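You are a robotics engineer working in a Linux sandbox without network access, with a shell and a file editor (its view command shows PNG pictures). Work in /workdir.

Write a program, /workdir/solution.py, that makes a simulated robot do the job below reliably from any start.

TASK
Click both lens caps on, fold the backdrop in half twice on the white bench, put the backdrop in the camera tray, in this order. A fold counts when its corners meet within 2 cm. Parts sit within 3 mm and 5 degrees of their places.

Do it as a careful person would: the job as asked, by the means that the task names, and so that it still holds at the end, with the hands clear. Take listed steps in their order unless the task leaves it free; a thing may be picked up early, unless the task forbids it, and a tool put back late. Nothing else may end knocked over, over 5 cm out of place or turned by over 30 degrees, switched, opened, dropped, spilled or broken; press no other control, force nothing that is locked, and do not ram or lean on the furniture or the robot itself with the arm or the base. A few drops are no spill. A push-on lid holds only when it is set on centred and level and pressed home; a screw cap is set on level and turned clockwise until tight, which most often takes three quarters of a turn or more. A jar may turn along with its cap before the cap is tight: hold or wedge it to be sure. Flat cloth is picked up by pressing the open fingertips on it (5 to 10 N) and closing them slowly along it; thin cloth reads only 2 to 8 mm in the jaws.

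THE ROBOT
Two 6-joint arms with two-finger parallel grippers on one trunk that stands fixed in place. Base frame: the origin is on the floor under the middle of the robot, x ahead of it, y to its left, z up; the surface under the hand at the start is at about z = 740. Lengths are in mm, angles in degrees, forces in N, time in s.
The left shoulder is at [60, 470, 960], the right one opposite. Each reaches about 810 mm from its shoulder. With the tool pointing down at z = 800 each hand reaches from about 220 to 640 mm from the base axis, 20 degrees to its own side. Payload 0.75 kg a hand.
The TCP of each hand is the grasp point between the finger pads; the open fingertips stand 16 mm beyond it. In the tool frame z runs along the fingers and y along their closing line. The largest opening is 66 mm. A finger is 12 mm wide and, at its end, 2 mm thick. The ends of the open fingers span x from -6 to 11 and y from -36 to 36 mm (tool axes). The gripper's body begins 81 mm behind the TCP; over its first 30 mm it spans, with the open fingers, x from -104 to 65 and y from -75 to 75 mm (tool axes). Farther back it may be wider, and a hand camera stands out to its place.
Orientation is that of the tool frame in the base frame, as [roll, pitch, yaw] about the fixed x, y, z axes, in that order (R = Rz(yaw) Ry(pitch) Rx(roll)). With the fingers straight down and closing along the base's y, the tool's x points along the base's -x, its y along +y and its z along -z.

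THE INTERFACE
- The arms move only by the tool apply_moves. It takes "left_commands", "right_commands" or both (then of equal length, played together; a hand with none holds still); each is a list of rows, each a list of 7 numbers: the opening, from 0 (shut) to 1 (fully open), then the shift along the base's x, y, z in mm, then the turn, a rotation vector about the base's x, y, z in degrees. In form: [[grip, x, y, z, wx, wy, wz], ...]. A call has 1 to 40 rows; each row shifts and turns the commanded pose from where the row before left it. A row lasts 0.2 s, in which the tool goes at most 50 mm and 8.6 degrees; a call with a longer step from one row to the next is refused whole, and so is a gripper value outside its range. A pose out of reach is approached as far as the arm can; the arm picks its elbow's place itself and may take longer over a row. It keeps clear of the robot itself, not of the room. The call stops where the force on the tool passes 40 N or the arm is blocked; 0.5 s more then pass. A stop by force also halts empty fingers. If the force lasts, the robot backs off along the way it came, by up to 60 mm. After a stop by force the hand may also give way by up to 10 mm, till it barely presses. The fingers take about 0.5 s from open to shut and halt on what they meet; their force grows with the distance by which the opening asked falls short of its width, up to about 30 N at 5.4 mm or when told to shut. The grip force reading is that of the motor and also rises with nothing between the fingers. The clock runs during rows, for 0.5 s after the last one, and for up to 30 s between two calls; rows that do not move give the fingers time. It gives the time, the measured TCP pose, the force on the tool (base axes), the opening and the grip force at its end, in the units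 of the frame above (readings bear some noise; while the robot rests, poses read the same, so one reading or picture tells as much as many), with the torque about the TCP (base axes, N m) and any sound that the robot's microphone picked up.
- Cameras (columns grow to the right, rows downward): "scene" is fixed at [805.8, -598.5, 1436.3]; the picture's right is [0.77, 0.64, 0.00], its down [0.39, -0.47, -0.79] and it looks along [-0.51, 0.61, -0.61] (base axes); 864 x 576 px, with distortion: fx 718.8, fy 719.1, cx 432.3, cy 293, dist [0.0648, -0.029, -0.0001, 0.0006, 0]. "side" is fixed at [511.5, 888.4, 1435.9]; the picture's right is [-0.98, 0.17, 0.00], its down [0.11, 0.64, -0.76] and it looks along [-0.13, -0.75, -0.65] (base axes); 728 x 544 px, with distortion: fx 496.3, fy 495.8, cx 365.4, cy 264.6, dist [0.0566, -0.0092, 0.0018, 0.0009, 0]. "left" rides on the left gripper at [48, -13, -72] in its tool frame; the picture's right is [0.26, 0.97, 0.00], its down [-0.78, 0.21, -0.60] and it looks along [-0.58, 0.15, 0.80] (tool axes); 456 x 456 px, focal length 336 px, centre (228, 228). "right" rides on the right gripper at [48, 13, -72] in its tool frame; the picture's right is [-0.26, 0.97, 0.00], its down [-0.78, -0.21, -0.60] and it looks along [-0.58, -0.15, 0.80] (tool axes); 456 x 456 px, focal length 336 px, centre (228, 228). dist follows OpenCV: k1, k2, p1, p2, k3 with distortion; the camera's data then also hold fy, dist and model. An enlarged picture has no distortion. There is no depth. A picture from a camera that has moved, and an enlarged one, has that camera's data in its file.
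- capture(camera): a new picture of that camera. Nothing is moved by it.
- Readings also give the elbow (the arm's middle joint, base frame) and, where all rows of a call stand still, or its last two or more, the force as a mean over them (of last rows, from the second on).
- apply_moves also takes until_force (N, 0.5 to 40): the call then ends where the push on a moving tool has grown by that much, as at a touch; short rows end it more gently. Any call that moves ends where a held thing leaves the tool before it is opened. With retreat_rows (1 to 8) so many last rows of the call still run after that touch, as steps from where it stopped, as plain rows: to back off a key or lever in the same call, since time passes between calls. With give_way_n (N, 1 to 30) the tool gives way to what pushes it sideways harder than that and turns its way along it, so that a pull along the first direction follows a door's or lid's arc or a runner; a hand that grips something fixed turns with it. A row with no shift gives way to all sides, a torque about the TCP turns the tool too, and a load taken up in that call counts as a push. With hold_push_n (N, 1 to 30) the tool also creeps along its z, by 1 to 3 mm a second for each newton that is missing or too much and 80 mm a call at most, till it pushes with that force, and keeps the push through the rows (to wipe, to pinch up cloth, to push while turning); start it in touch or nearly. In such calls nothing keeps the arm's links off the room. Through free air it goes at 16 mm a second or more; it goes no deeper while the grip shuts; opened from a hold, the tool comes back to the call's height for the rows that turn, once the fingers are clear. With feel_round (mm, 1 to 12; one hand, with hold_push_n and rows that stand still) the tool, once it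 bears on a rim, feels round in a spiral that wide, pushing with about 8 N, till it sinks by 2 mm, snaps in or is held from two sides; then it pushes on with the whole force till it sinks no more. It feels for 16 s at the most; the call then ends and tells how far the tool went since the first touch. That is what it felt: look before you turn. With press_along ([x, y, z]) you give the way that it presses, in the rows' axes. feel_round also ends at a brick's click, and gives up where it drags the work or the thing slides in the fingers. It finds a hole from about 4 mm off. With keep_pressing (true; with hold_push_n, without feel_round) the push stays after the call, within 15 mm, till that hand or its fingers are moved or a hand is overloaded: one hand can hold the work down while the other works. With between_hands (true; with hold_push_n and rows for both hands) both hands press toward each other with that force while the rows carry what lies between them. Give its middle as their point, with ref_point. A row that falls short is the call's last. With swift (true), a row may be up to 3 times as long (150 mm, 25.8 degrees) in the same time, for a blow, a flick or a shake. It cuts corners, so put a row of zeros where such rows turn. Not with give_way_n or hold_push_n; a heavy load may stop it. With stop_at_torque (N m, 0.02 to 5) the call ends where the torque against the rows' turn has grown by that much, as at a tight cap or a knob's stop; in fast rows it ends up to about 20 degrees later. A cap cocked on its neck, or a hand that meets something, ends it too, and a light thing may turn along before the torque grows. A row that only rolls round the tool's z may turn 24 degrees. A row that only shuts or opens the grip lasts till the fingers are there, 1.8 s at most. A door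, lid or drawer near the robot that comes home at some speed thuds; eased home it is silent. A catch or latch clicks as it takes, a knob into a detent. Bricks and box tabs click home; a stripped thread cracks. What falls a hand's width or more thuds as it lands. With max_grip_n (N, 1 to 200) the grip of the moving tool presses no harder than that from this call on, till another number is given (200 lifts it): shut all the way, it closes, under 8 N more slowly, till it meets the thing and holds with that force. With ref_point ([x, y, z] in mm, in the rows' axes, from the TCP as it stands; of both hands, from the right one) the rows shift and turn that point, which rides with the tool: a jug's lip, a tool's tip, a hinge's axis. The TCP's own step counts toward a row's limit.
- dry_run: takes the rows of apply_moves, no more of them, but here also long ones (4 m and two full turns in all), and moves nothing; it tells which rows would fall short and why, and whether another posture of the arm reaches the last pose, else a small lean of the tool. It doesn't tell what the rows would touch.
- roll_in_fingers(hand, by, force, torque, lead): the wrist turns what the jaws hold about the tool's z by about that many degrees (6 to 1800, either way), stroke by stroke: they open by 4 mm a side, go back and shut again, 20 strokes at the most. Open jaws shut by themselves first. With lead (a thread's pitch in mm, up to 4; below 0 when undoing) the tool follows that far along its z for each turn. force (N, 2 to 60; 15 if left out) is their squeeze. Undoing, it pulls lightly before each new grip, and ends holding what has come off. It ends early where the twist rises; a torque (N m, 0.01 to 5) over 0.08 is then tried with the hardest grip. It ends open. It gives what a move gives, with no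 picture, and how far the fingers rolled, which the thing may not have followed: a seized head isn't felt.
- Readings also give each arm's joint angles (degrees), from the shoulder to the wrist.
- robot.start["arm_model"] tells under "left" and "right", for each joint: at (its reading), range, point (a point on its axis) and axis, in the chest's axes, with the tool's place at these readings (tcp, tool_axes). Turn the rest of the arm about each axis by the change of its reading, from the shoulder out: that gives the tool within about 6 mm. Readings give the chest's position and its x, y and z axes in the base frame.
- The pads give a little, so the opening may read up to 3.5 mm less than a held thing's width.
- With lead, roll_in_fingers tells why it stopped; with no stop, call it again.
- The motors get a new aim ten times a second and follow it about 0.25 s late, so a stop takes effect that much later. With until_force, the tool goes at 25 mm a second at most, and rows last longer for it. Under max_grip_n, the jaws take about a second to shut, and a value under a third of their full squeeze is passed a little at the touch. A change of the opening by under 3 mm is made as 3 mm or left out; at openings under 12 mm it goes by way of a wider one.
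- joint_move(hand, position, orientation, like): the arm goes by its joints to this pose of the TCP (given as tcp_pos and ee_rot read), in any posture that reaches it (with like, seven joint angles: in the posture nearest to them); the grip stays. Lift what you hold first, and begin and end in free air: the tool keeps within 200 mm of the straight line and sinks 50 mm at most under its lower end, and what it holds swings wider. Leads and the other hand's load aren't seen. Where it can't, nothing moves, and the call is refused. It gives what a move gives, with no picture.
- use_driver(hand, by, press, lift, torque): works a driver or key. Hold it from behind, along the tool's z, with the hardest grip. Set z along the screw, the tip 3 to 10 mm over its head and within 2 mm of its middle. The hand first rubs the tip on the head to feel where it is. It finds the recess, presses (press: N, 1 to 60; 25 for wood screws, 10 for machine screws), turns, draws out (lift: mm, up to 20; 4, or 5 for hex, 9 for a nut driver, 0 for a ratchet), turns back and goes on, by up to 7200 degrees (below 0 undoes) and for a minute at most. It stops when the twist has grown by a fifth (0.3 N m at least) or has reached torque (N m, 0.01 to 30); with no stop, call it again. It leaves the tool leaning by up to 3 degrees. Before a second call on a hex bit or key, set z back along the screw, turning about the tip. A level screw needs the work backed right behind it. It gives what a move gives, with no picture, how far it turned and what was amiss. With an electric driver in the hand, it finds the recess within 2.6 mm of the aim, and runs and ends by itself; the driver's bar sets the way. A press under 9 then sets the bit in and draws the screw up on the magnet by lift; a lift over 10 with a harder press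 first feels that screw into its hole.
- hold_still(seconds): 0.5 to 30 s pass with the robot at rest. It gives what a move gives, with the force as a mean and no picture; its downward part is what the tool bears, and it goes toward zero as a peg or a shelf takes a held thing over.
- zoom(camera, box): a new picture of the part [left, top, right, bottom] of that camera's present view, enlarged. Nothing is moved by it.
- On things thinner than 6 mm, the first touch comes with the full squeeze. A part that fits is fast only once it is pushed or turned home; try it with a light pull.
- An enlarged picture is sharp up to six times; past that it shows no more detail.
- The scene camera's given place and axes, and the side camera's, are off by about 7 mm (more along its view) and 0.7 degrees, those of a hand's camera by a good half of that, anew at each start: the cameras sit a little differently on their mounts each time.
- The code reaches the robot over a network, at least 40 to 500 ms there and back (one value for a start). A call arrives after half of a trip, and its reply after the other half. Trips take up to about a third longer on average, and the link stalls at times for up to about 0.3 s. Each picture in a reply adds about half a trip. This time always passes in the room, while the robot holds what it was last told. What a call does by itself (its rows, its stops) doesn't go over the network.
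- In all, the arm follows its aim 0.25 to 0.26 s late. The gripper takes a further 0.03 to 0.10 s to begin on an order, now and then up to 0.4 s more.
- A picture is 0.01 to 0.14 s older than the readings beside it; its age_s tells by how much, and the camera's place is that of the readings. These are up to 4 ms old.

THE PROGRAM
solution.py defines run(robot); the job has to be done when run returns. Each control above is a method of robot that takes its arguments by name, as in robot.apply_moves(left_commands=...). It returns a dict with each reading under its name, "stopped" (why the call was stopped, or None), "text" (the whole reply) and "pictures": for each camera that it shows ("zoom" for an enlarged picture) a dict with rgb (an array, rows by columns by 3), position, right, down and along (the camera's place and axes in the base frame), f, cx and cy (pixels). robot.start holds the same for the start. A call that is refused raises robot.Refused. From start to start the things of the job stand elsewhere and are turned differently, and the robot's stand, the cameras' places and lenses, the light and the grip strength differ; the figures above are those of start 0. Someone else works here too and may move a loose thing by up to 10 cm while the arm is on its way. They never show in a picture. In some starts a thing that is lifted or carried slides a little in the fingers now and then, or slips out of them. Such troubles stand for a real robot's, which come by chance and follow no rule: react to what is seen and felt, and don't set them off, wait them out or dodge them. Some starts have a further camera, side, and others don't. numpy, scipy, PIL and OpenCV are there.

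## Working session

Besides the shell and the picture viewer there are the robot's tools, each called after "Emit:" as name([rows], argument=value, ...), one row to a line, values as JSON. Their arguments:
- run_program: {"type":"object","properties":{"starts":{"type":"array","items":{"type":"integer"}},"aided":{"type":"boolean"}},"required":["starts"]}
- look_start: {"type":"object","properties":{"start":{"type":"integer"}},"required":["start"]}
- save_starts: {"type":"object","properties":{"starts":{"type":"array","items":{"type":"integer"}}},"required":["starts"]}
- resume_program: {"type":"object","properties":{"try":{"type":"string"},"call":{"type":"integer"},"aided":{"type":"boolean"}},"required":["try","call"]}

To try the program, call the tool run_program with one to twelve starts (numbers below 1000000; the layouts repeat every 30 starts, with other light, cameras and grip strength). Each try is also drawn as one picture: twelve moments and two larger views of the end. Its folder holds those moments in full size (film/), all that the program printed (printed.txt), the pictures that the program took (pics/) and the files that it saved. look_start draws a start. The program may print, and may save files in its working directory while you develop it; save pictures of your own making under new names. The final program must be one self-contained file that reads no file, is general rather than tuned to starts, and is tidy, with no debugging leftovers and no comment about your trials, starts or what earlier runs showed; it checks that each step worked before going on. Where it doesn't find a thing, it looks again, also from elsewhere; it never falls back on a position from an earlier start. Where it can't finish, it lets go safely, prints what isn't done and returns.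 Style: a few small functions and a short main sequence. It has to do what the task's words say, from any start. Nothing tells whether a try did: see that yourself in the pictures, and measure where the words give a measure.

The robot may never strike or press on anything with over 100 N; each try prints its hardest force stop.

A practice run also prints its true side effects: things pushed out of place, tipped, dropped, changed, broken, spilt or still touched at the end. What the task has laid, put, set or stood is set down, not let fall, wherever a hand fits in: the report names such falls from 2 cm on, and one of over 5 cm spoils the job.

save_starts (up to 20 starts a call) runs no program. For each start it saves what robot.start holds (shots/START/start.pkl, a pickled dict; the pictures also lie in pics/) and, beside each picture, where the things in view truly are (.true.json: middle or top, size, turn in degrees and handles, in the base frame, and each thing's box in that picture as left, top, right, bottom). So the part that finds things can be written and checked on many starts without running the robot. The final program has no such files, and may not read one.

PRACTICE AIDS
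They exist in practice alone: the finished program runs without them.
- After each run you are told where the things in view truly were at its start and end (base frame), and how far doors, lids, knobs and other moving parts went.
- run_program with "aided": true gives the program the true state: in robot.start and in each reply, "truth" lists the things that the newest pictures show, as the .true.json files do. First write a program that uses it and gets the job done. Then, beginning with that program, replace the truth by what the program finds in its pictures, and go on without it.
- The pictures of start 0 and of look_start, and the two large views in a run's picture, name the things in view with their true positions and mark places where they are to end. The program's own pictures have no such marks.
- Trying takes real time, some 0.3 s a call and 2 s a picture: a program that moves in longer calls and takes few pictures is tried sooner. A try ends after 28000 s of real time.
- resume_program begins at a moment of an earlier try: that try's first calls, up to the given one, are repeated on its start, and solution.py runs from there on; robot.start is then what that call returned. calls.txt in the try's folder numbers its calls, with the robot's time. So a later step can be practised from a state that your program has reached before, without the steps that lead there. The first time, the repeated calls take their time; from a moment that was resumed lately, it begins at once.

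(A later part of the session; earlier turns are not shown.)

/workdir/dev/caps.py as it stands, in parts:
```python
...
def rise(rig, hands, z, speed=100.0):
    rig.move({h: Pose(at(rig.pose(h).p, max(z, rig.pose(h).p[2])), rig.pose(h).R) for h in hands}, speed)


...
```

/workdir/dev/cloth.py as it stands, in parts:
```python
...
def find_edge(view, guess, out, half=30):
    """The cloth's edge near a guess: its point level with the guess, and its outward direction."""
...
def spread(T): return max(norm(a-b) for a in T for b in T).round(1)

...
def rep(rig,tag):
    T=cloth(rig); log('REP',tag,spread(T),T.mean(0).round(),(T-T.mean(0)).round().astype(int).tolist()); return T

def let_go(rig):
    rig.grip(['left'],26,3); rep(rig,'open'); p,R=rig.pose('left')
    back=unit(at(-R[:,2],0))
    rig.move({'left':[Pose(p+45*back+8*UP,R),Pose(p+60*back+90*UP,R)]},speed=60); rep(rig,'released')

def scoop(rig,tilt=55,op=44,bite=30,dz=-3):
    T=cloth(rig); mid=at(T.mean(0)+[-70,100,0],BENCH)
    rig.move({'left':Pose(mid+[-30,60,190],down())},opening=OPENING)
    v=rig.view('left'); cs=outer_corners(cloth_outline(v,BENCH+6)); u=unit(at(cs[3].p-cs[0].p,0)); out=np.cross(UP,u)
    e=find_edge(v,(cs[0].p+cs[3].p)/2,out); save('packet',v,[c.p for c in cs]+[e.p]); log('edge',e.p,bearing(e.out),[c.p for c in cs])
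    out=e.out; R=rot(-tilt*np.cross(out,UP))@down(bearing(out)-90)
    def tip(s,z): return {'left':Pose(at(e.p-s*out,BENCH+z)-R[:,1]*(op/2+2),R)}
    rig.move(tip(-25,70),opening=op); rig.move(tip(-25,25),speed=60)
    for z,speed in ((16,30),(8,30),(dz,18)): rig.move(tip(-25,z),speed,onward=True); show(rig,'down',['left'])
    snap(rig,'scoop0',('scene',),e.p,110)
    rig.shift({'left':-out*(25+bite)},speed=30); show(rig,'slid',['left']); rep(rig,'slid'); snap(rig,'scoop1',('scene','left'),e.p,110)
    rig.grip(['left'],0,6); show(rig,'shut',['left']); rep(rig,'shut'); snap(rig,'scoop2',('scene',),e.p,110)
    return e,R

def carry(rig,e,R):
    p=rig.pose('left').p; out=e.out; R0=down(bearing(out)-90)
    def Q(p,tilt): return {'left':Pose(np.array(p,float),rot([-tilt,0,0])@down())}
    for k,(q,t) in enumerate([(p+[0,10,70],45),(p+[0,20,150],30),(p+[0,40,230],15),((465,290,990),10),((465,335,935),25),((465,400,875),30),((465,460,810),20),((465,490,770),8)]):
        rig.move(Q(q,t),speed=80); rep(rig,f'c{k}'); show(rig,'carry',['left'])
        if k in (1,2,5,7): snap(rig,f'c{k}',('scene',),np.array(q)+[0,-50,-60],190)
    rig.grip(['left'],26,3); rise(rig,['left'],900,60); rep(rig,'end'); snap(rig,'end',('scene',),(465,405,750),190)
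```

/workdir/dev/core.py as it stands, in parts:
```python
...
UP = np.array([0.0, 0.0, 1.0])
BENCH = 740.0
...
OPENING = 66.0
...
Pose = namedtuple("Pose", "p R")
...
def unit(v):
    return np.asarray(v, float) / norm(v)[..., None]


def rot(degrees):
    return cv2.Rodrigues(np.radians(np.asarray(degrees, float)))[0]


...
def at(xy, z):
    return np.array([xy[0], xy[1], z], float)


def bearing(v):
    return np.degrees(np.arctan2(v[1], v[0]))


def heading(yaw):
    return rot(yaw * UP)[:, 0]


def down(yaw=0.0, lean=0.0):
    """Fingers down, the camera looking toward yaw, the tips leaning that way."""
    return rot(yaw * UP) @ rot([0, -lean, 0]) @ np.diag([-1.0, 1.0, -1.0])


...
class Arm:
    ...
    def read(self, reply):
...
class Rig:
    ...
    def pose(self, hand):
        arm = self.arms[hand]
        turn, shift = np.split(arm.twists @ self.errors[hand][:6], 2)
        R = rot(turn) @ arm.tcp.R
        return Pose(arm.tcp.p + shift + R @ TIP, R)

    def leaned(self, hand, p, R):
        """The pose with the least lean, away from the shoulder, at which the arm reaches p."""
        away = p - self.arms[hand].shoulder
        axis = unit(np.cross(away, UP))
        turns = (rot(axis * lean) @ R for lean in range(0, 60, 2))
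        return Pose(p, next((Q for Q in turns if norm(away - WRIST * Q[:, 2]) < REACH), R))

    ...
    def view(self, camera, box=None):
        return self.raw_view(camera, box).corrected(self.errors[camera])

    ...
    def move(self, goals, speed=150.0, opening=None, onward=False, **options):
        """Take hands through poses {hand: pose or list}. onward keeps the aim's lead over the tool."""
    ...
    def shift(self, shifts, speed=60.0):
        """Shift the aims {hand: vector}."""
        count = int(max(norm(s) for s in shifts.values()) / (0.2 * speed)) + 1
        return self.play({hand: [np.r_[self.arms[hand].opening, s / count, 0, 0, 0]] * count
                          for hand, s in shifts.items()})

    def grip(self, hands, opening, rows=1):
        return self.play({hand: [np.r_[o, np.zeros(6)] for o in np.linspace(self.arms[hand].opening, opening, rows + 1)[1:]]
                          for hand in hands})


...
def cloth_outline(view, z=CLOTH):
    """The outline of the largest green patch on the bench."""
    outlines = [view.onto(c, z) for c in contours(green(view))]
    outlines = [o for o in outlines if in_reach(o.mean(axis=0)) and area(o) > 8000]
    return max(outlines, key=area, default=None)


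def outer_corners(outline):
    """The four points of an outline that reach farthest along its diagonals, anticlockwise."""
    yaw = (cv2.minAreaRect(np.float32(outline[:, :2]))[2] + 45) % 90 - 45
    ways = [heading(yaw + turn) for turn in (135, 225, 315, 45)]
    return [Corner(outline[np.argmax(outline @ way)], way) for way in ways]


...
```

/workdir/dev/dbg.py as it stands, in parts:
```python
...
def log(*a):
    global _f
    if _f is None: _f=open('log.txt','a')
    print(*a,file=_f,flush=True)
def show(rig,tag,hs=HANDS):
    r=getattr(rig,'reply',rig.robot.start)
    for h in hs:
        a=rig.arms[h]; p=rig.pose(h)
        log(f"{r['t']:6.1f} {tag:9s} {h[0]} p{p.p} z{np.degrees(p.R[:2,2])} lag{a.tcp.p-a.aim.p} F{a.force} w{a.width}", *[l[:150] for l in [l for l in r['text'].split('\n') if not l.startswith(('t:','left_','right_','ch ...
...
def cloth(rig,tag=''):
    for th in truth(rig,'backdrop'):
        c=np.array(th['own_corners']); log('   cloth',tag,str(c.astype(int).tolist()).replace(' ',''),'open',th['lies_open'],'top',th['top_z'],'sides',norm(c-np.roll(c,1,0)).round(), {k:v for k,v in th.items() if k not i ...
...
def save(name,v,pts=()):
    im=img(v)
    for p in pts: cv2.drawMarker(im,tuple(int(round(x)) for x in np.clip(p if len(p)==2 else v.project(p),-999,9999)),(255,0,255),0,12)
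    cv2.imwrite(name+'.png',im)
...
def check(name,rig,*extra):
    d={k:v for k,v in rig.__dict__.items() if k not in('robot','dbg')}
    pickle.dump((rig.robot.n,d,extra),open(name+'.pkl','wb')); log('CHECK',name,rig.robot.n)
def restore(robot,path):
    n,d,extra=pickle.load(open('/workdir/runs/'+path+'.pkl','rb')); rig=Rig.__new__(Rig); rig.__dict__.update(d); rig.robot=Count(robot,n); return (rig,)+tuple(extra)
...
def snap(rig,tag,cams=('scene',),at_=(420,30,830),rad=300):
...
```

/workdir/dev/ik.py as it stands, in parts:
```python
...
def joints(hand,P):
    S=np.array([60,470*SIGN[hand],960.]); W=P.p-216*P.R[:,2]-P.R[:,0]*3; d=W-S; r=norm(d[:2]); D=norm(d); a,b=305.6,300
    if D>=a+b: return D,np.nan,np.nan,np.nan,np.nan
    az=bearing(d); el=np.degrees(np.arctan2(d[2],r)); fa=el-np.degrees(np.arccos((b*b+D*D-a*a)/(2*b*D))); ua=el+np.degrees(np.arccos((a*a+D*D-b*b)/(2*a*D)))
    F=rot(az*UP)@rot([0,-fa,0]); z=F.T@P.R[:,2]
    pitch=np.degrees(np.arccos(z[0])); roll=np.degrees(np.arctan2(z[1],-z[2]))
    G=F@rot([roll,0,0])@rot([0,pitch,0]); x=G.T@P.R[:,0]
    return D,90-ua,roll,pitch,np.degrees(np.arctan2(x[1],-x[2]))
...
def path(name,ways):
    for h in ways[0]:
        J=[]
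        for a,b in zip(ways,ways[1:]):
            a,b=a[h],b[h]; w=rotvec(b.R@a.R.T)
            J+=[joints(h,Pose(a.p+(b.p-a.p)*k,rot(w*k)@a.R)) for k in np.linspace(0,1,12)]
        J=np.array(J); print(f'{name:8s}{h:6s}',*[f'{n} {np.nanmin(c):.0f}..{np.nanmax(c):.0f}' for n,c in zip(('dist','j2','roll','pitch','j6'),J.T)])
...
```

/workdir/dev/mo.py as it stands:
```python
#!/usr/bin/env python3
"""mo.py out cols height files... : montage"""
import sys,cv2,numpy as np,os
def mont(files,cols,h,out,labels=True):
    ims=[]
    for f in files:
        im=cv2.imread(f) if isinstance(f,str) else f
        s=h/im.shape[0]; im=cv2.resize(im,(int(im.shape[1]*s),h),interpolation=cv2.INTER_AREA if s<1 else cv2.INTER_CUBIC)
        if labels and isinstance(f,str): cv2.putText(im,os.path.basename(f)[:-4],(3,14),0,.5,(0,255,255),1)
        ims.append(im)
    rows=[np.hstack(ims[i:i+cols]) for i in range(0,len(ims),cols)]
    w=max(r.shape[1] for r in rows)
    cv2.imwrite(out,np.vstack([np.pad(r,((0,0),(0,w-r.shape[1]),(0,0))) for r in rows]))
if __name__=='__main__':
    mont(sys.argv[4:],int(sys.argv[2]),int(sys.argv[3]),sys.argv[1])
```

```bash
cd /workdir; grep -E "^REP|edge|down|slid|shut" runs/024_start2/log.txt | grep -v cloth | cut -c1-170; python3 dev/mo.py /tmp/a.png 4 400 runs/024_start2/s0[1-7]*.png runs/024_start2/packet.png
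```

```text
REP held 19.3 [ 574. -126.  743.] [[-1, -4, 2], [-3, 4, -2], [-3, -8, -1], [6, 8, 0]]
REP open 19.3 [ 574. -126.  742.] [[-2, -5, 2], [-2, 5, -2], [-2, -9, -2], [6, 8, 0]]
REP released 19.3 [ 524. -141.  743.] [[-3, -4, 2], [-1, 5, -2], [-5, -8, -2], [8, 6, 1]]
edge [526.   71.3 746. ] 77.46528707017859 [array([437.8,  92.9, 746. ]), array([ 367.3, -103.6,  746. ]), array([ 533.4, -142.2,  746. ]), array([613.2,  46.1, 746. ])]
 115.2 down      l p[450.5   9.2 842.3] z[ 15.9 -40.6] lag[0. 0. 0.] F[-6.1  4.3  1.4] w44.0 left hand out of reach, approached as far as the arm can: row 2 (row 2: joint
 116.3 down      l p[455.5  11.4 846. ] z[ 15. -41.] lag[0. 0. 0.] F[-8.3  5.6  3.4] w44.0 left hand out of reach, approached as far as the arm can: row 2 (row 2: joint 6
 117.5 down      l p[459.9  14.1 842. ] z[ 13.7 -41.3] lag[0. 0. 0.] F[-8.6  5.9  3.5] w44.0 left hand out of reach, approached as far as the arm can: row 3 (row 3: joint
 120.4 slid      l p[449.8 -35.7 840.7] z[ 13.8 -41. ] lag[ 1.9  2.6 -0.5] F[-7.6  8.3  3.6] w44.0
REP slid 19.3 [ 524. -141.  743.] [[-3, -4, 2], [-1, 5, -2], [-5, -8, -2], [8, 6, 1]]
 122.7 shut      l p[450.1 -36.9 841.1] z[ 13.9 -41.1] lag[ 2.2  1.5 -0.2] F[-5.8  5.1  2.9] w0.0
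REP shut 19.3 [ 524. -141.  743.] [[-3, -4, 2], [-1, 5, -2], [-5, -8, -2], [8, 6, 1]]
REP c0 19.3 [ 524. -141.  743.] [[-3, -4, 2], [-1, 5, -2], [-5, -8, -2], [8, 6, 1]]
REP c1 19.3 [ 524. -141.  743.] [[-3, -4, 2], [-1, 5, -2], [-5, -8, -2], [8, 6, 1]]
REP c2 19.3 [ 524. -141.  743.] [[-3, -4, 2], [-1, 5, -2], [-5, -8, -2], [8, 6, 1]]
REP c3 19.3 [ 524. -141.  743.] [[-3, -4, 2], [-1, 5, -2], [-5, -8, -2], [8, 6, 1]]
REP c4 19.3 [ 524. -141.  743.] [[-3, -4, 2], [-1, 5, -2], [-5, -8, -2], [8, 6, 1]]
REP c5 19.3 [ 524. -141.  743.] [[-3, -4, 2], [-1, 5, -2], [-5, -8, -2], [8, 6, 1]]
REP c6 19.3 [ 524. -141.  743.] [[-3, -4, 2], [-1, 5, -2], [-5, -8, -2], [8, 6, 1]]
REP c7 19.3 [ 524. -141.  743.] [[-3, -4, 2], [-1, 5, -2], [-5, -8, -2], [8, 6, 1]]
REP end 19.3 [ 524. -141.  743.] [[-3, -4, 2], [-1, 5, -2], [-5, -8, -2], [8, 6, 1]]
```

View /tmp/a.png

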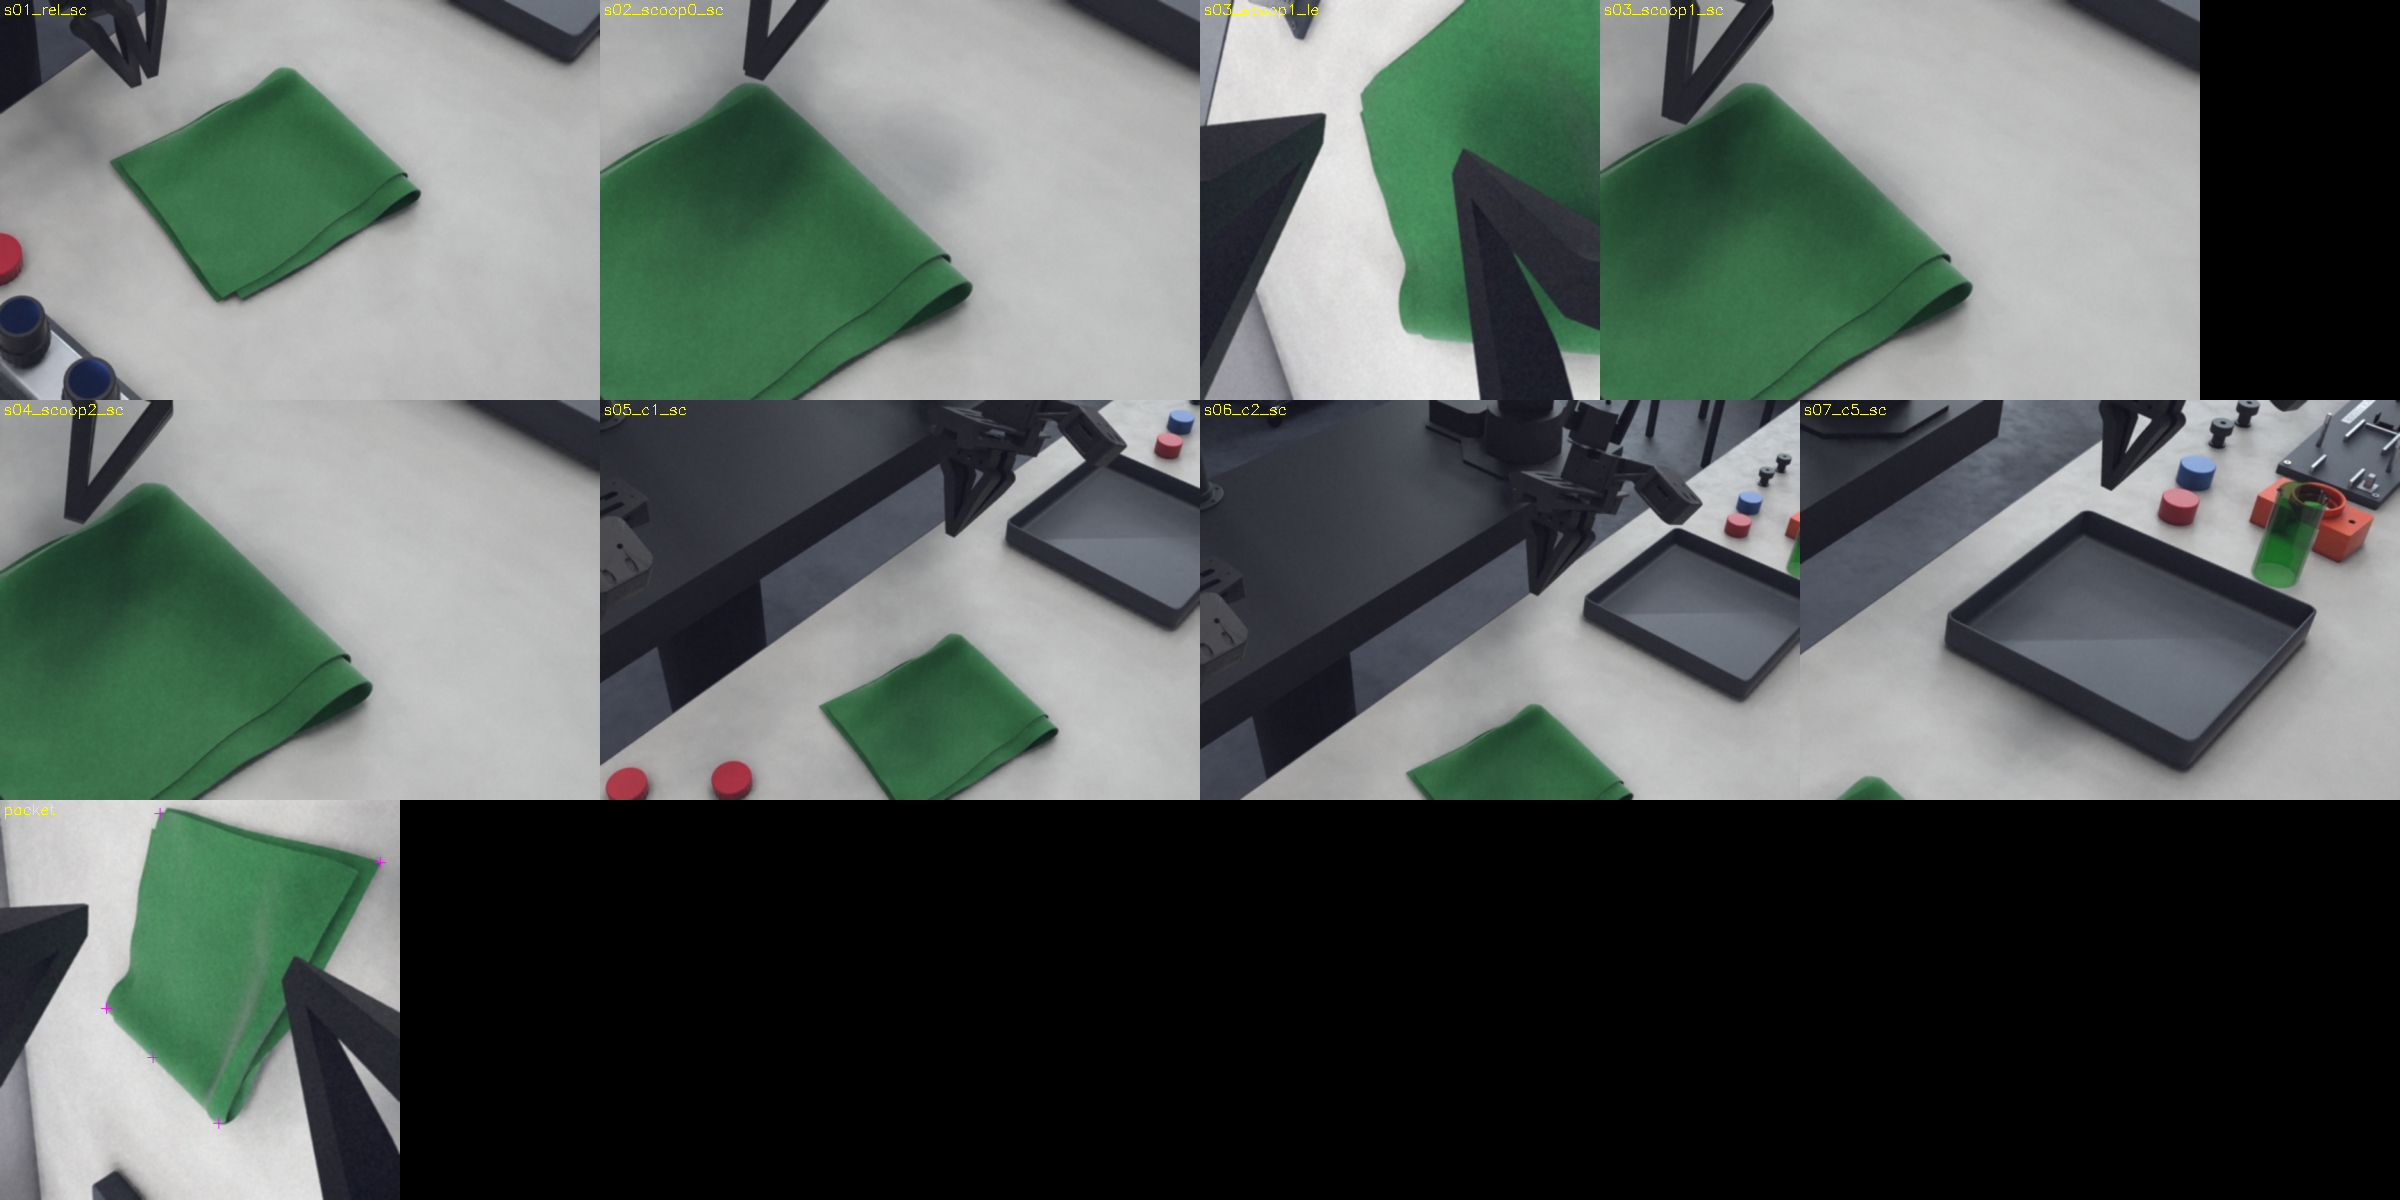

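```bash
cd /workdir && cat > /tmp/t.py <<'E'
import sys; sys.path.insert(0,'/workdir/dev')
from ik import *
np.set_printoptions(precision=0,suppress=True)
for s,dx,z,roll,tilt in [(0,0,25,0,55),(.07,0,80,30,72),(.2,0,125,55,85),(.4,0,140,80,90),(.6,10,135,100,90),(.78,30,100,125,75),(.92,15,50,155,62),(1,0,28,160,55)]:
    R=rot(-25*max(0,2*s-1)*UP)@rot([0,-tilt,0])@down(-90); R=rot(roll*R[:,2])@R
    print(s,np.array(joints('left',Pose(np.array([440+dx,58+185*(1-2*s),740+z]),R))),R[:,0].round(2)*100,R[:,1].round(2)*100)
for y in (-90,0,90): print(y,np.array(joints('left',Pose(np.array([500,80,900.]),down(y)))))
for t in (0,30,55): print(t,np.array(joints('left',Pose(np.array([520,80,760.]),rot([-t,0,0])@down()))))
E
python3 /tmp/t.py; grep "out of reach" runs/024_start2/log.txt | head -1 | cut -c100-400
```

```text
0 [315.  45. 119.  45. -71.] [ -0. 100.  -0.] [57.  0. 82.]
0.07 [318.  46. 118.  63. -44.] [15. 87. 48.] [ 27. -50.  82.]
0.2 [353.  49. 115.  75. -15.] [ 7. 57. 82.] [  5. -82.  57.]
0.4 [418.  56. 110.  78.  19.] [ 0. 17. 98.] [  0. -98.  17.]
0.6 [472.  62. 111.  73.  47.] [ -2. -17.  98.] [ -9. -98. -17.]
0.78 [512.  65. 104.  51.  85.] [  7. -61.  79.] [-34. -76. -55.]
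0.92 [546.  72.  85.  39. 136.] [-14. -92.  37.] [-55. -24. -80.]
1 [568.  77.  67.  36. 160.] [-22. -93.  28.] [-63.  -8. -77.]
-90 [610.  nan  nan  nan  nan]
0 [610.  nan  nan  nan  nan]
90 [606.  nan  nan  nan  nan]
0 [606.  88.   0.  91. -40.]
30 [542.  65. -34.  50. -12.]
55 [515.  67. -74.  51.  27.]
and out of reach, approached as far as the arm can: row 2 (row 2: joint 6 at its end (1 is at the shoulder); short by 6.0 mm and 2.0 degrees)
```

```bash
cd /workdir && python3 - <<'E'
s=open('dev/cloth.py').read()
s=s.replace("""    rig.grip(['left'],26,3); rep(rig,'open'); p,R=rig.pose('left')""","""    rig.grip(['left'],44,3); rep(rig,'open'); p,R=rig.pose('left'); snap(rig,'open',('scene',),p,70)""")
s=s.replace("""speed=60); rep(rig,'released')""","""speed=60); rep(rig,'released')
    rig.move({'left':rig.leaned('left',np.array([420,60,920.]),down(-100))})""")
s=s.replace("rig.move({'left':Pose(mid+[-30,60,190],down())},opening=OPENING)","rig.move({'left':rig.leaned('left',mid+[-60,110,190],down())},opening=OPENING)")
s=s.replace("return {'left':Pose(np.array(p,float),rot([-tilt,0,0])@down())}","return {'left':rig.leaned('left',np.array(p,float),rot([-tilt,0,0])@down())}")
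s=s.replace("(p+[0,10,70],45),(p+[0,20,150],30),(p+[0,40,230],15)","(p+[0,10,70],45),(p+[-10,30,150],35),(p+[-20,80,230],20)")
s=s.replace("rig.grip(['left'],26,3); rise(rig,['left'],900,60)","rig.grip(['left'],40,3); rise(rig,['left'],900,60)")
open('dev/cloth.py','w').write(s)
E
```

```text
(no output)
```

Emit:
resume_program(try="023_start2", call=70, aided=true)

```text
start 2: the program ran to its end; ended at 153 s after 33 calls; force stops 0; side effects: none; picture: runs/025_start2/film.png
truly, at the start (base frame, mm): lens cap middle [368.0, -241.0, 747.0], turned -97.0 degrees; lens cap middle [296.0, -319.0, 747.0], turned -55.0 degrees; backdrop middle [495.0, 29.0, 751.0], its own corners [[350.0, 154.0, 741.0], [403.0, -125.0, 741.0], [639.0, -96.0, 741.0], [592.0, 188.0, 741.0]], 53% lying open; white bench top [595.0, 470.0, 740.0], turned -90.0 degrees; backdrop tray top [465.0, 405.0, 744.0], turned -90.0 degrees; camera tray middle [465.0, 405.0, 757.0], turned -90.0 degrees
truly, at the end (base frame, mm): lens cap middle [368.0, -241.0, 747.0], turned -97.0 degrees; lens cap middle [296.0, -319.0, 747.0], turned -55.0 degrees; backdrop middle [449.0, 420.0, 762.0], its own corners [[515.0, 342.0, 745.0], [482.0, 357.0, 745.0], [476.0, 328.0, 745.0], [484.0, 339.0, 745.0]], 20% lying open; white bench top [595.0, 470.0, 740.0], turned -90.0 degrees; backdrop tray top [465.0, 405.0, 744.0], turned -90.0 degrees; stack tube middle [525.0, 610.0, 790.0], turned -90.0 degrees; camera tray middle [465.0, 405.0, 757.0], turned -90.0 degrees; test slug middle [395.0, 640.0, 752.0], turned -90.0 degrees; tube bridge middle [515.0, 710.0, 763.0], turned -95.0 degrees; test slug middle [375.0, 720.0, 752.0], turned -90.0 degrees; clamp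 nut middle [355.0, 890.0, 755.0], turned -90.0 degrees; filter bowl middle [575.0, -630.0, 790.0], turned -90.0 degrees
```

```bash
cd /workdir; d=$(ls -d runs/* | tail -1); grep -E "^REP|edge|down|slid|shut" $d/log.txt | grep -v cloth | cut -c1-130; python3 dev/mo.py /tmp/a.png 4 330 $d/s*.png
```

```text
REP held 19.3 [ 574. -126.  743.] [[-1, -4, 2], [-3, 4, -2], [-3, -8, -1], [6, 8, 0]]
REP open 19.3 [ 574. -126.  742.] [[-2, -5, 2], [-2, 5, -2], [-2, -9, -2], [6, 8, 0]]
REP released 20.0 [ 518. -142.  743.] [[-2, -4, 2], [0, 6, -2], [-6, -8, -2], [8, 6, 1]]
edge [514.8  64.8 746. ] 74.64645008343437 [array([426. ,  81.1, 746. ]), array([392.3, -67.1, 746. ]), array([562.7, -36.4, 746. 
 123.1 down      l p[519.5  74.9 775.4] z[-12.1 -45.6] lag[-5.5  2.7  0. ] F[-15.1   5.2   4.7] w43.5
 124.1 down      l p[518.3  76.8 768.9] z[-12.5 -45.2] lag[-5.   3.6  1.2] F[-13.3   6.2   4.9] w43.5
 125.5 down      l p[518.9  76.8 760.4] z[-12.4 -45.2] lag[-3.7  4.7  5. ] F[-17.1   9.9   9.4] w42.9
 128.5 slid      l p[514.   32.6 761. ] z[-11.3 -45.6] lag[ 5.5 14.1  5.2] F[-12.3  10.7   6.4] w43.5
REP slid 19.3 [ 518. -142.  743.] [[-2, -4, 2], [0, 6, -2], [-6, -8, -2], [8, 6, 1]]
 131.5 shut      l p[506.3  23.  758.1] z[-11.8 -45.5] lag[-1.9  4.4  2.2] F[-8.5  4.9  5.6] w11.1
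REP shut 18.6 [ 515. -148.  743.] [[-3, -4, 2], [0, 6, -2], [-5, -8, -2], [8, 6, 1]]
REP c0 21.7 [ 539. -110.  743.] [[0, 0, 3], [-2, 4, -2], [-5, -10, -2], [7, 8, 0]]
REP c1 23.5 [551. -16. 742.] [[1, 2, 2], [-3, 2, -1], [-3, -12, -1], [5, 10, 1]]
REP c2 39.1 [526. 111. 789.] [[4, -16, 9], [2, 12, -2], [-10, 12, -15], [4, -9, 7]]
REP c3 34.4 [504. 308. 806.] [[2, -14, 8], [4, 10, 0], [-8, 10, -14], [2, -6, 6]]
REP c4 30.7 [482. 319. 754.] [[1, -9, 8], [11, 17, -4], [-11, 1, -8], [-1, -8, 4]]
REP c5 41.8 [478. 322. 746.] [[6, -11, -1], [2, 28, 3], [-4, -3, -1], [-4, -13, -1]]
REP c6 32.9 [483. 327. 745.] [[10, -8, 1], [-1, 23, 0], [-7, -7, 0], [-2, -8, 0]]
REP c7 45.0 [490. 341. 745.] [[28, 2, 1], [-8, 15, 0], [-14, -14, 0], [-5, -2, 0]]
REP end 41.4 [489. 342. 745.] [[26, 0, 0], [-7, 16, 0], [-13, -14, 0], [-5, -2, 0]]
```

View /tmp/a.png

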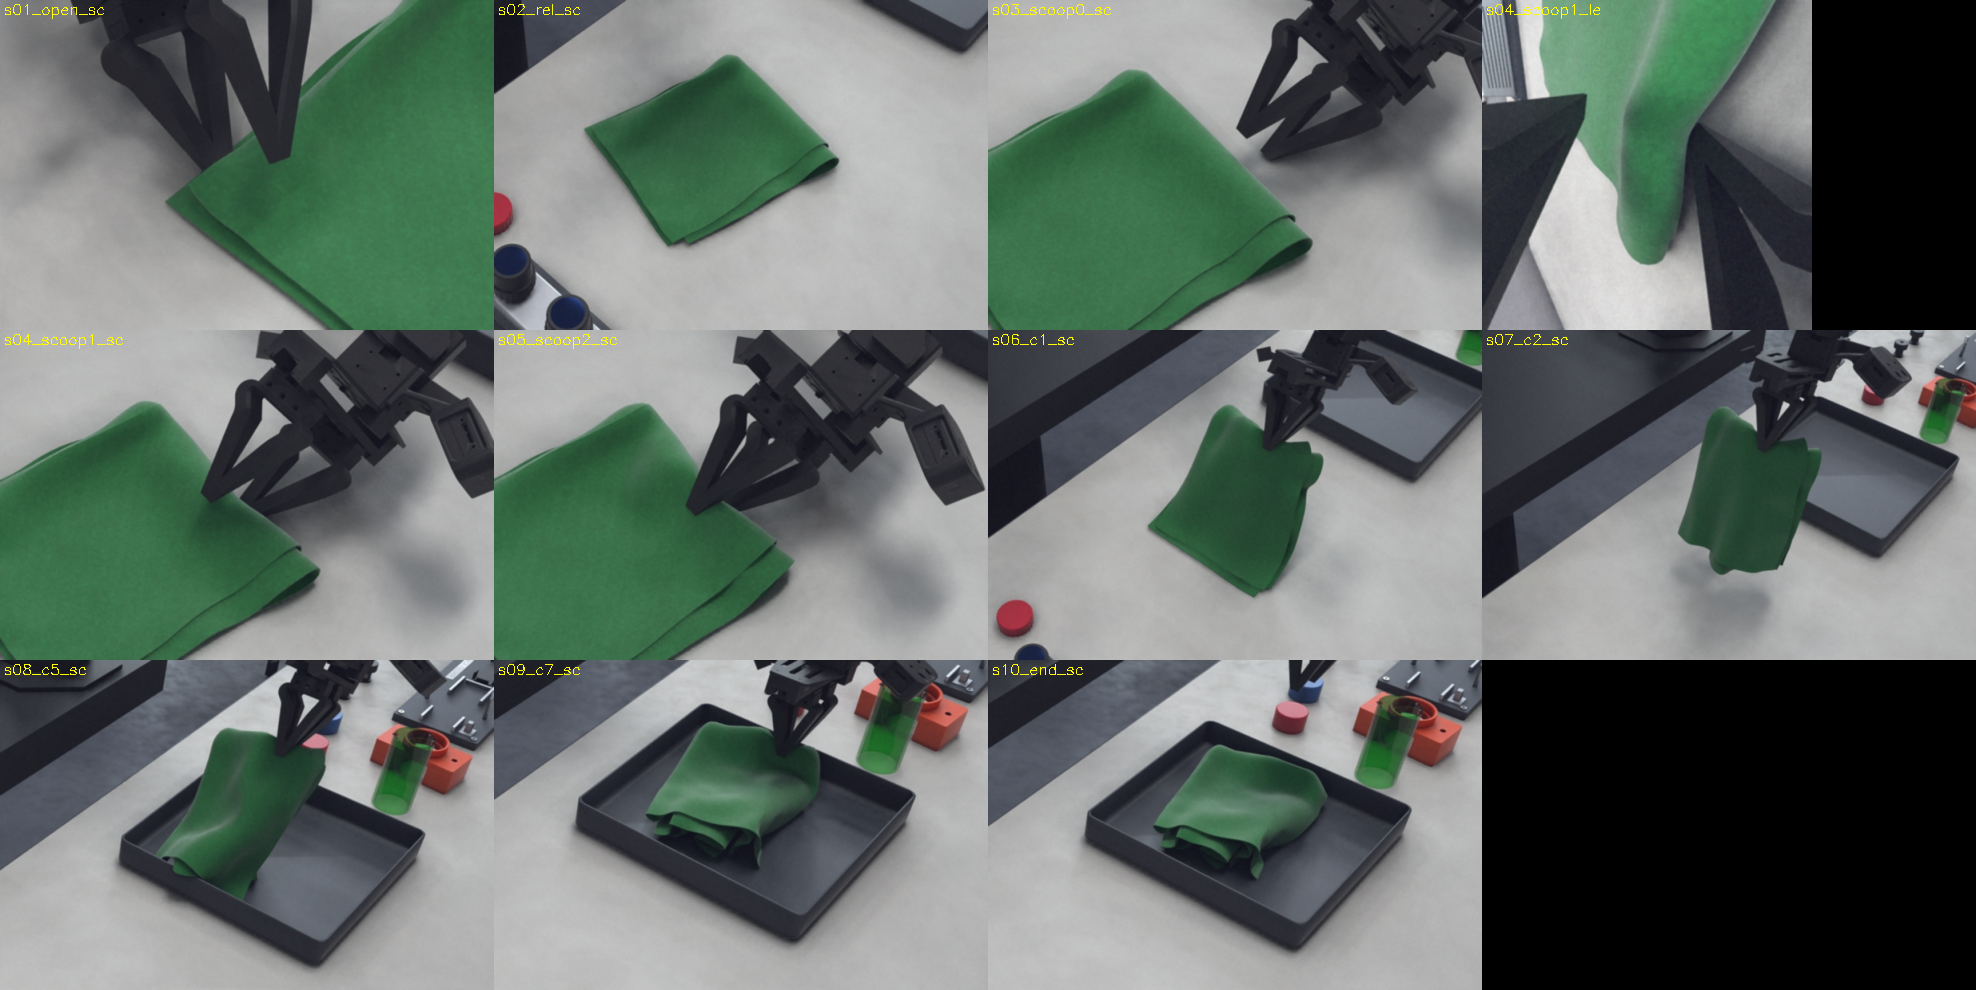

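```bash
cd /workdir
cat >> dev/cloth.py <<'E'

def drag(rig,ways,speed=60,snaps=()):
    for k,(x,y,z,t,yaw) in enumerate(ways):
        rig.move({'left':Pose(np.array([x,y,z],float),rot(yaw*UP)@rot([-t,0,0])@down())},speed); rep(rig,f'c{k}'); show(rig,'carry',['left'])
        if k in snaps: snap(rig,f'c{k}',('scene',),(x,y-70,770),170)
    rig.grip(['left'],30,3); rep(rig,'open'); p,R=rig.pose('left')
    rig.move({'left':[Pose(p,rot([15,0,0])@R),Pose(p+[0,10,60],down()),Pose(p+[0,0,150],down())]},60,opening=40); show(rig,'off',['left']); rep(rig,'end'); snap(rig,'end',('scene',),(465,405,750),170)
E
cat > solution.py <<'E'
import sys; sys.path.insert(0,'/workdir/dev')
from dbg import *
from cloth import *
def run(robot):
    rig,=restore(robot,f'025_start2/scoop') if 0 else restore(robot,f'023_start2/page'); rep(rig,'held')
    let_go(rig); scoop(rig); check('scoop',rig)
    drag(rig,[(495,70,790,50,-8),(460,170,805,48,0),(450,270,808,45,0),(450,340,805,45,0),(450,400,800,45,0),(450,440,795,42,0),(450,480,785,38,0)],snaps=(1,3,4,5,6))
E
sed -i "s/; snap(rig,'open',('scene',),p,70)//; s/; snap(rig,'scoop1',('scene','left'),e.p,110)//; /snap(rig,'scoop0'/d" dev/cloth.py
```

```text
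(no output)
```

Emit:
resume_program(try="023_start2", call=70, aided=true)

```text
start 2: the program ran to its end; ended at 151 s after 28 calls; force stops 0; side effects: none; picture: runs/026_start2/film.png
truly, at the start (base frame, mm): lens cap middle [368.0, -241.0, 747.0], turned -97.0 degrees; lens cap middle [296.0, -319.0, 747.0], turned -55.0 degrees; backdrop middle [495.0, 29.0, 751.0], its own corners [[350.0, 154.0, 741.0], [403.0, -125.0, 741.0], [639.0, -96.0, 741.0], [592.0, 188.0, 741.0]], 53% lying open; white bench top [595.0, 470.0, 740.0], turned -90.0 degrees; backdrop tray top [465.0, 405.0, 744.0], turned -90.0 degrees; camera tray middle [465.0, 405.0, 757.0], turned -90.0 degrees
truly, at the end (base frame, mm): lens cap middle [368.0, -241.0, 747.0], turned -97.0 degrees; lens cap middle [296.0, -319.0, 747.0], turned -55.0 degrees; backdrop middle [437.0, 473.0, 757.0], its own corners [[527.0, 416.0, 750.0], [525.0, 409.0, 746.0], [525.0, 395.0, 746.0], [532.0, 425.0, 748.0]], 21% lying open; white bench top [595.0, 470.0, 740.0], turned -90.0 degrees; backdrop tray top [465.0, 405.0, 744.0], turned -90.0 degrees; stack tube middle [525.0, 610.0, 790.0], turned -90.0 degrees; camera tray middle [465.0, 405.0, 757.0], turned -90.0 degrees; test slug middle [395.0, 640.0, 752.0], turned -90.0 degrees; tube bridge middle [515.0, 710.0, 763.0], turned -95.0 degrees; test slug middle [375.0, 720.0, 752.0], turned -90.0 degrees; clamp nut middle [355.0, 820.0, 755.0], turned -90.0 degrees; filter bowl middle [575.0, -630.0, 790.0], turned -90.0 degrees
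```

```bash
cd /workdir; d=$(ls -d runs/* | tail -1); grep -E "^REP|carry|off|CHECK" $d/log.txt | grep -v cloth | cut -c1-110; python3 dev/mo.py /tmp/a.png 4 330 $d/s*.png
```

```text
REP held 19.3 [ 574. -126.  743.] [[-1, -4, 2], [-3, 4, -2], [-3, -8, -1], [6, 8, 0]]
REP open 19.3 [ 574. -126.  742.] [[-2, -5, 2], [-2, 5, -2], [-2, -9, -2], [6, 8, 0]]
REP released 19.3 [ 519. -142.  743.] [[-3, -4, 2], [-1, 6, -2], [-5, -8, -2], [8, 6, 1]]
REP slid 19.3 [ 518. -142.  743.] [[-2, -4, 2], [0, 6, -2], [-6, -8, -2], [8, 6, 1]]
REP shut 18.6 [ 517. -145.  743.] [[-2, -4, 2], [0, 6, -2], [-5, -8, -2], [8, 5, 1]]
CHECK scoop 83
REP c0 22.9 [531. -90. 743.] [[0, 1, 3], [-2, 2, -2], [-5, -12, -2], [6, 8, 0]]
 133.0 carry     l p[486.8  74.7 772.8] z[ -7.7 -43.4] lag[ -7.4   3.4 -18.8] F[12.  -6.7 -6.3] w11.1
REP c1 24.4 [520.  27. 743.] [[0, 1, 3], [-2, 1, -2], [-2, -13, -2], [6, 10, 0]]
 135.5 carry     l p[453.5 171.9 795.9] z[ -1.9 -42.5] lag[ -4.9   1.1 -10.4] F[ 9.5 -4.  -5.8] w11.1
REP c2 24.4 [510. 128. 743.] [[0, 2, 3], [-3, 1, -2], [-3, -13, -2], [5, 10, 0]]
 138.3 carry     l p[447.3 272.6 802.3] z[ -0.9 -40.7] lag[-2.9  1.6 -6.1] F[ 9.  -1.5 -5.6] w11.1
REP c3 27.9 [509. 190. 742.] [[0, 4, 2], [-3, 0, -2], [-4, -14, -2], [6, 12, 0]]
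 140.1 carry     l p[446.4 340.8 801.4] z[ -0.9 -41. ] lag[-3.   0.5 -3.5] F[ 7.2 -1.  -5.2] w11.1
REP c4 33.5 [509. 253. 763.] [[1, -1, 15], [-4, 1, -13], [-3, -6, -16], [6, 6, 14]]
 142.1 carry     l p[446.3 400.5 805.1] z[ -0. -41.] lag[-3.7  0.4  5.1] F[-8.5 -3.4  1.9] w11.1
REP c5 30.4 [509. 290. 752.] [[1, 5, -2], [-3, -6, -2], [-5, -11, 10], [6, 13, -6]]
 143.8 carry     l p[447.8 440.7 801.9] z[  0.4 -39.1] lag[-2.9  0.4  6.3] F[-8.5 -3.8  1.3] w11.1
REP c6 32.0 [510. 324. 748.] [[0, 6, 2], [-2, -6, -1], [-4, -16, 0], [6, 14, 0]]
 145.6 carry     l p[447.3 479.8 792.9] z[  0.1 -36.3] lag[-3.4 -0.7  7.1] F[-8.6 -3.3  2.8] w11.1
REP open 31.6 [511. 325. 748.] [[0, 7, 2], [-3, -6, -1], [-4, -16, 0], [6, 14, 0]]
 151.2 off       l p[458.5 488.3 942.4] z[ 1.  -1.1] lag[-1.4  3.4 -9.3] F[-0.6  0.4 -5.6] w39.4
REP end 30.9 [527. 411. 748.] [[0, 5, 2], [-2, -2, -2], [-2, -16, -2], [5, 14, 0]]
```

View /tmp/a.png

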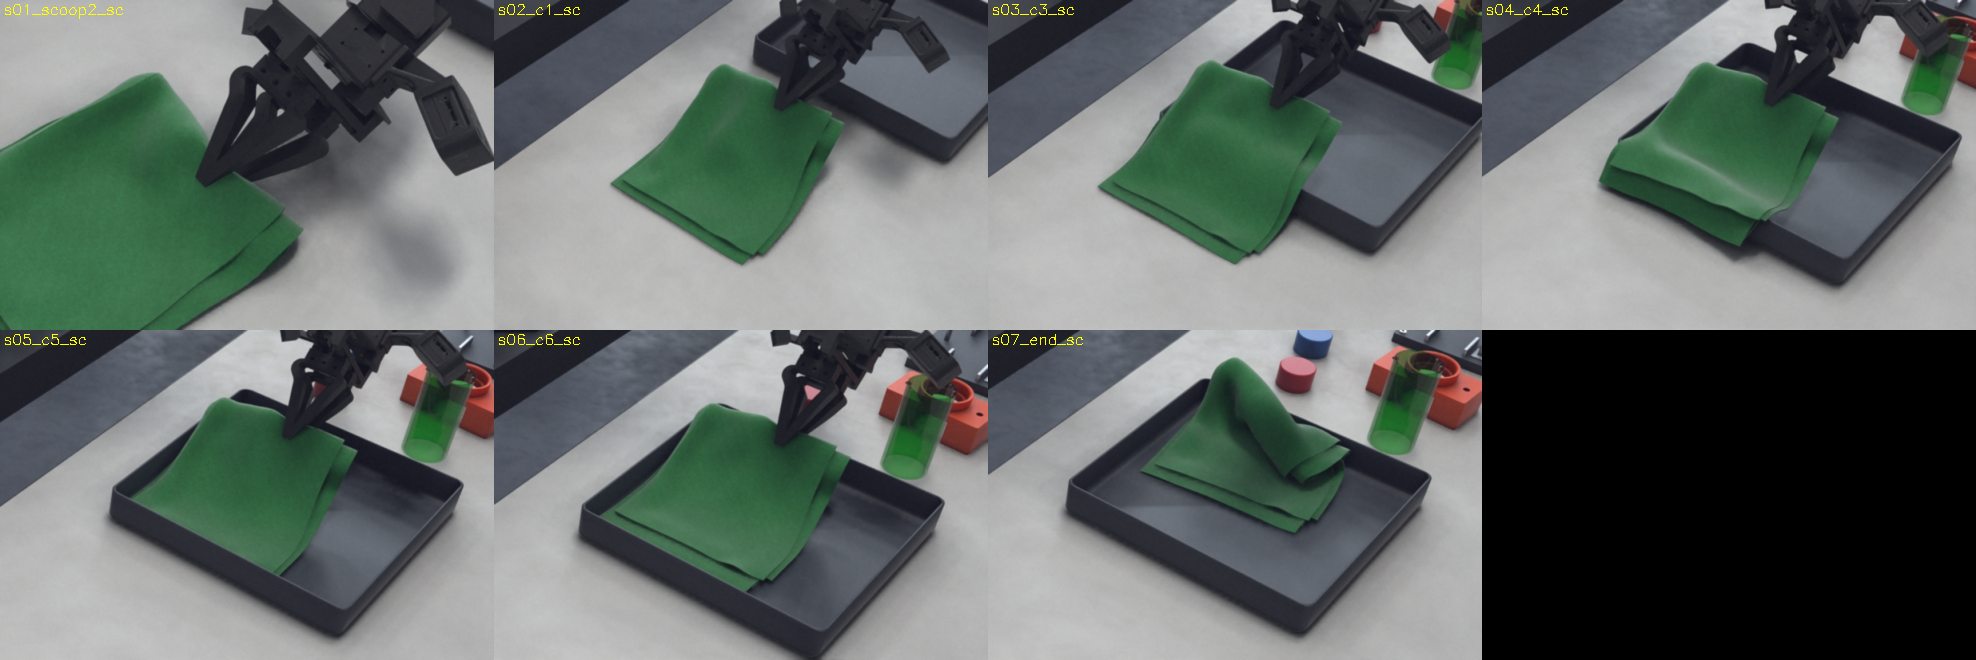

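```bash
cd /workdir
python3 - <<'E'
s=open('dev/cloth.py').read()
i=s.index('def let_go'); s=s[:i]+'''
def let_go(rig):
    rig.grip(['left'],44,3); rep(rig,'open'); p,R=rig.pose('left'); show(rig,'open',['left'])
    back=unit(at(-R[:,2],0))
    for k in (20,45):
        rig.move({'left':Pose(p+k*back+4*UP,R)},speed=200,onward=True); rep(rig,f'back{k}'); show(rig,'back',['left']); snap(rig,'back',('scene','left'),p,60)
    rig.move({'left':Pose(p+60*back+90*UP,R)},speed=60); rep(rig,'released')

def tilted(az,tilt): return rot(az*UP)@rot([0,-tilt,0])@down(90)

def scoop(rig,tilt=55,op=44,bite=30,dz=-3,share=.5,skew=-10):
    T=cloth(rig); mid=at(T.mean(0)+[-70,100,0],BENCH)
    rig.move({'right':rig.leaned('right',mid+[-60,-110,190],down(30))},opening=OPENING)
    v=rig.view('right'); cs=outer_corners(cloth_outline(v,BENCH+6)); u=unit(at(cs[1].p-cs[0].p,0)); out=-np.cross(UP,u)
    e=find_edge(v,cs[0].p+share*(cs[1].p-cs[0].p),out); save('packet',v,[c.p for c in cs]+[e.p]); log('edge',e.p,bearing(e.out),[c.p for c in cs])
    rig.move({'right':Pose(np.array([330,-330,1000.]),down())})
    az=bearing(-out); out=-heading(az+skew); R=tilted(az+skew,tilt)
    def tip(s,z): return {'left':Pose(at(e.p-s*out,BENCH+z)+R[:,1]*np.sign(R[2,1])*(op/2+2),R)}
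    rig.move(tip(-25,70),opening=op); rig.move(tip(-25,25),speed=60)
    for z,speed in ((16,30),(8,30),(dz,18)): rig.move(tip(-25,z),speed,onward=True); show(rig,'down',['left'])
    rig.shift({'left':-out*(25+bite)},speed=30); show(rig,'slid',['left']); rep(rig,'slid'); snap(rig,'scoop1',('left',),e.p,110)
    rig.grip(['left'],0,6); show(rig,'shut',['left']); rep(rig,'shut'); snap(rig,'scoop2',('scene',),e.p,110)
    return skew

def drag(rig,ways,skew,speed=60,snaps=()):
    for k,(x,y,z,t,az) in enumerate(ways):
        rig.move({'left':Pose(np.array([x,y,z],float),tilted(az+skew,t))},speed); rep(rig,f'c{k}'); show(rig,'carry',['left'])
        if k in snaps: snap(rig,f'c{k}',('scene',),(x,y-70,770),170)

def drop(rig):
    rig.grip(['left'],50,3); rep(rig,'open'); p,R=rig.pose('left'); snap(rig,'open',('scene','left'),p,70)
    rig.move({'left':Pose(p,down())},60,opening=60); rep(rig,'upright'); snap(rig,'upr',('scene','left'),p,70)
    rig.move({'left':Pose(p+[0,0,40],down())},60); rep(rig,'up40'); snap(rig,'up40',('scene',),p,70)
    rig.move({'left':Pose(p+[0,0,120],down())},60); show(rig,'off',['left']); rep(rig,'end'); snap(rig,'end',('scene',),(465,405,750),170)
'''
s=s.replace("T=cloth(rig); log('REP',tag,spread(T),T.mean(0).round(),(T-T.mean(0)).round().astype(int).tolist()); return T","T=cloth(rig); log('REP',tag,spread(T),T.mean(0).round(),(T-T.mean(0)).round().astype(int).tolist()); return T")
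open('dev/cloth.py','w').write(s)
E
cat > solution.py <<'E'
import sys; sys.path.insert(0,'/workdir/dev')
from dbg import *
from cloth import *
def run(robot):
    rig,=restore(robot,f'023_start2/page'); rep(rig,'held')
    let_go(rig); skew=scoop(rig); check('scoop',rig)
    drag(rig,[(420,50,785,50,-45),(445,150,800,48,-75),(460,270,808,45,-90),(460,340,805,45,-90),(460,400,795,45,-90),(460,440,785,40,-90),(460,465,775,35,-90)],0,snaps=(0,1,3,4,6)); check('in',rig)
    drop(rig)
E
cat > /tmp/t.py <<'E'
import sys; sys.path.insert(0,'/workdir/dev')
from ik import *
from cloth import tilted
np.set_printoptions(precision=0,suppress=True)
for x,y,z,t,az in [(380,-10,760,55,-25),(420,50,785,50,-45),(445,150,800,48,-75),(460,270,808,45,-90),(460,340,805,45,-90),(460,400,795,45,-90),(460,440,785,40,-90),(460,465,775,35,-90)]:
    print(np.array(joints('left',Pose(np.array([x,y,z*1.]),tilted(az,t)))))
E
python3 /tmp/t.py
```

```text
[440.  57. 104.  35. 134.]
[390.  46. 164.  16. 102.]
[384.  42. -89.  34.  37.]
[406.  43. -60.  54.  36.]
[404.  43. -55.  59.  41.]
[412.  45. -51.  64.  45.]
[418.  45. -44.  63.  44.]
[420.  46. -39.  60.  42.]
```

Emit:
resume_program(try="023_start2", call=70, aided=true)

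```text
start 2: the program ran to its end; ended at 150 s after 42 calls; force stops 0; side effects: none; picture: runs/027_start2/film.png
truly, at the start (base frame, mm): lens cap middle [368.0, -241.0, 747.0], turned -97.0 degrees; lens cap middle [296.0, -319.0, 747.0], turned -55.0 degrees; backdrop middle [495.0, 29.0, 751.0], its own corners [[350.0, 154.0, 741.0], [403.0, -125.0, 741.0], [639.0, -96.0, 741.0], [592.0, 188.0, 741.0]], 53% lying open; white bench top [595.0, 470.0, 740.0], turned -90.0 degrees; backdrop tray top [465.0, 405.0, 744.0], turned -90.0 degrees; camera tray middle [465.0, 405.0, 757.0], turned -90.0 degrees
truly, at the end (base frame, mm): lens cap middle [368.0, -241.0, 747.0], turned -97.0 degrees; lens cap middle [296.0, -319.0, 747.0], turned -55.0 degrees; backdrop middle [470.0, 80.0, 746.0], its own corners [[439.0, -39.0, 745.0], [449.0, -34.0, 742.0], [432.0, -39.0, 741.0], [452.0, -38.0, 745.0]], 27% lying open; white bench top [595.0, 470.0, 740.0], turned -90.0 degrees; backdrop tray top [465.0, 405.0, 744.0], turned -90.0 degrees; camera tray middle [465.0, 405.0, 757.0], turned -90.0 degrees; filter bowl middle [575.0, -630.0, 790.0], turned -90.0 degrees
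```

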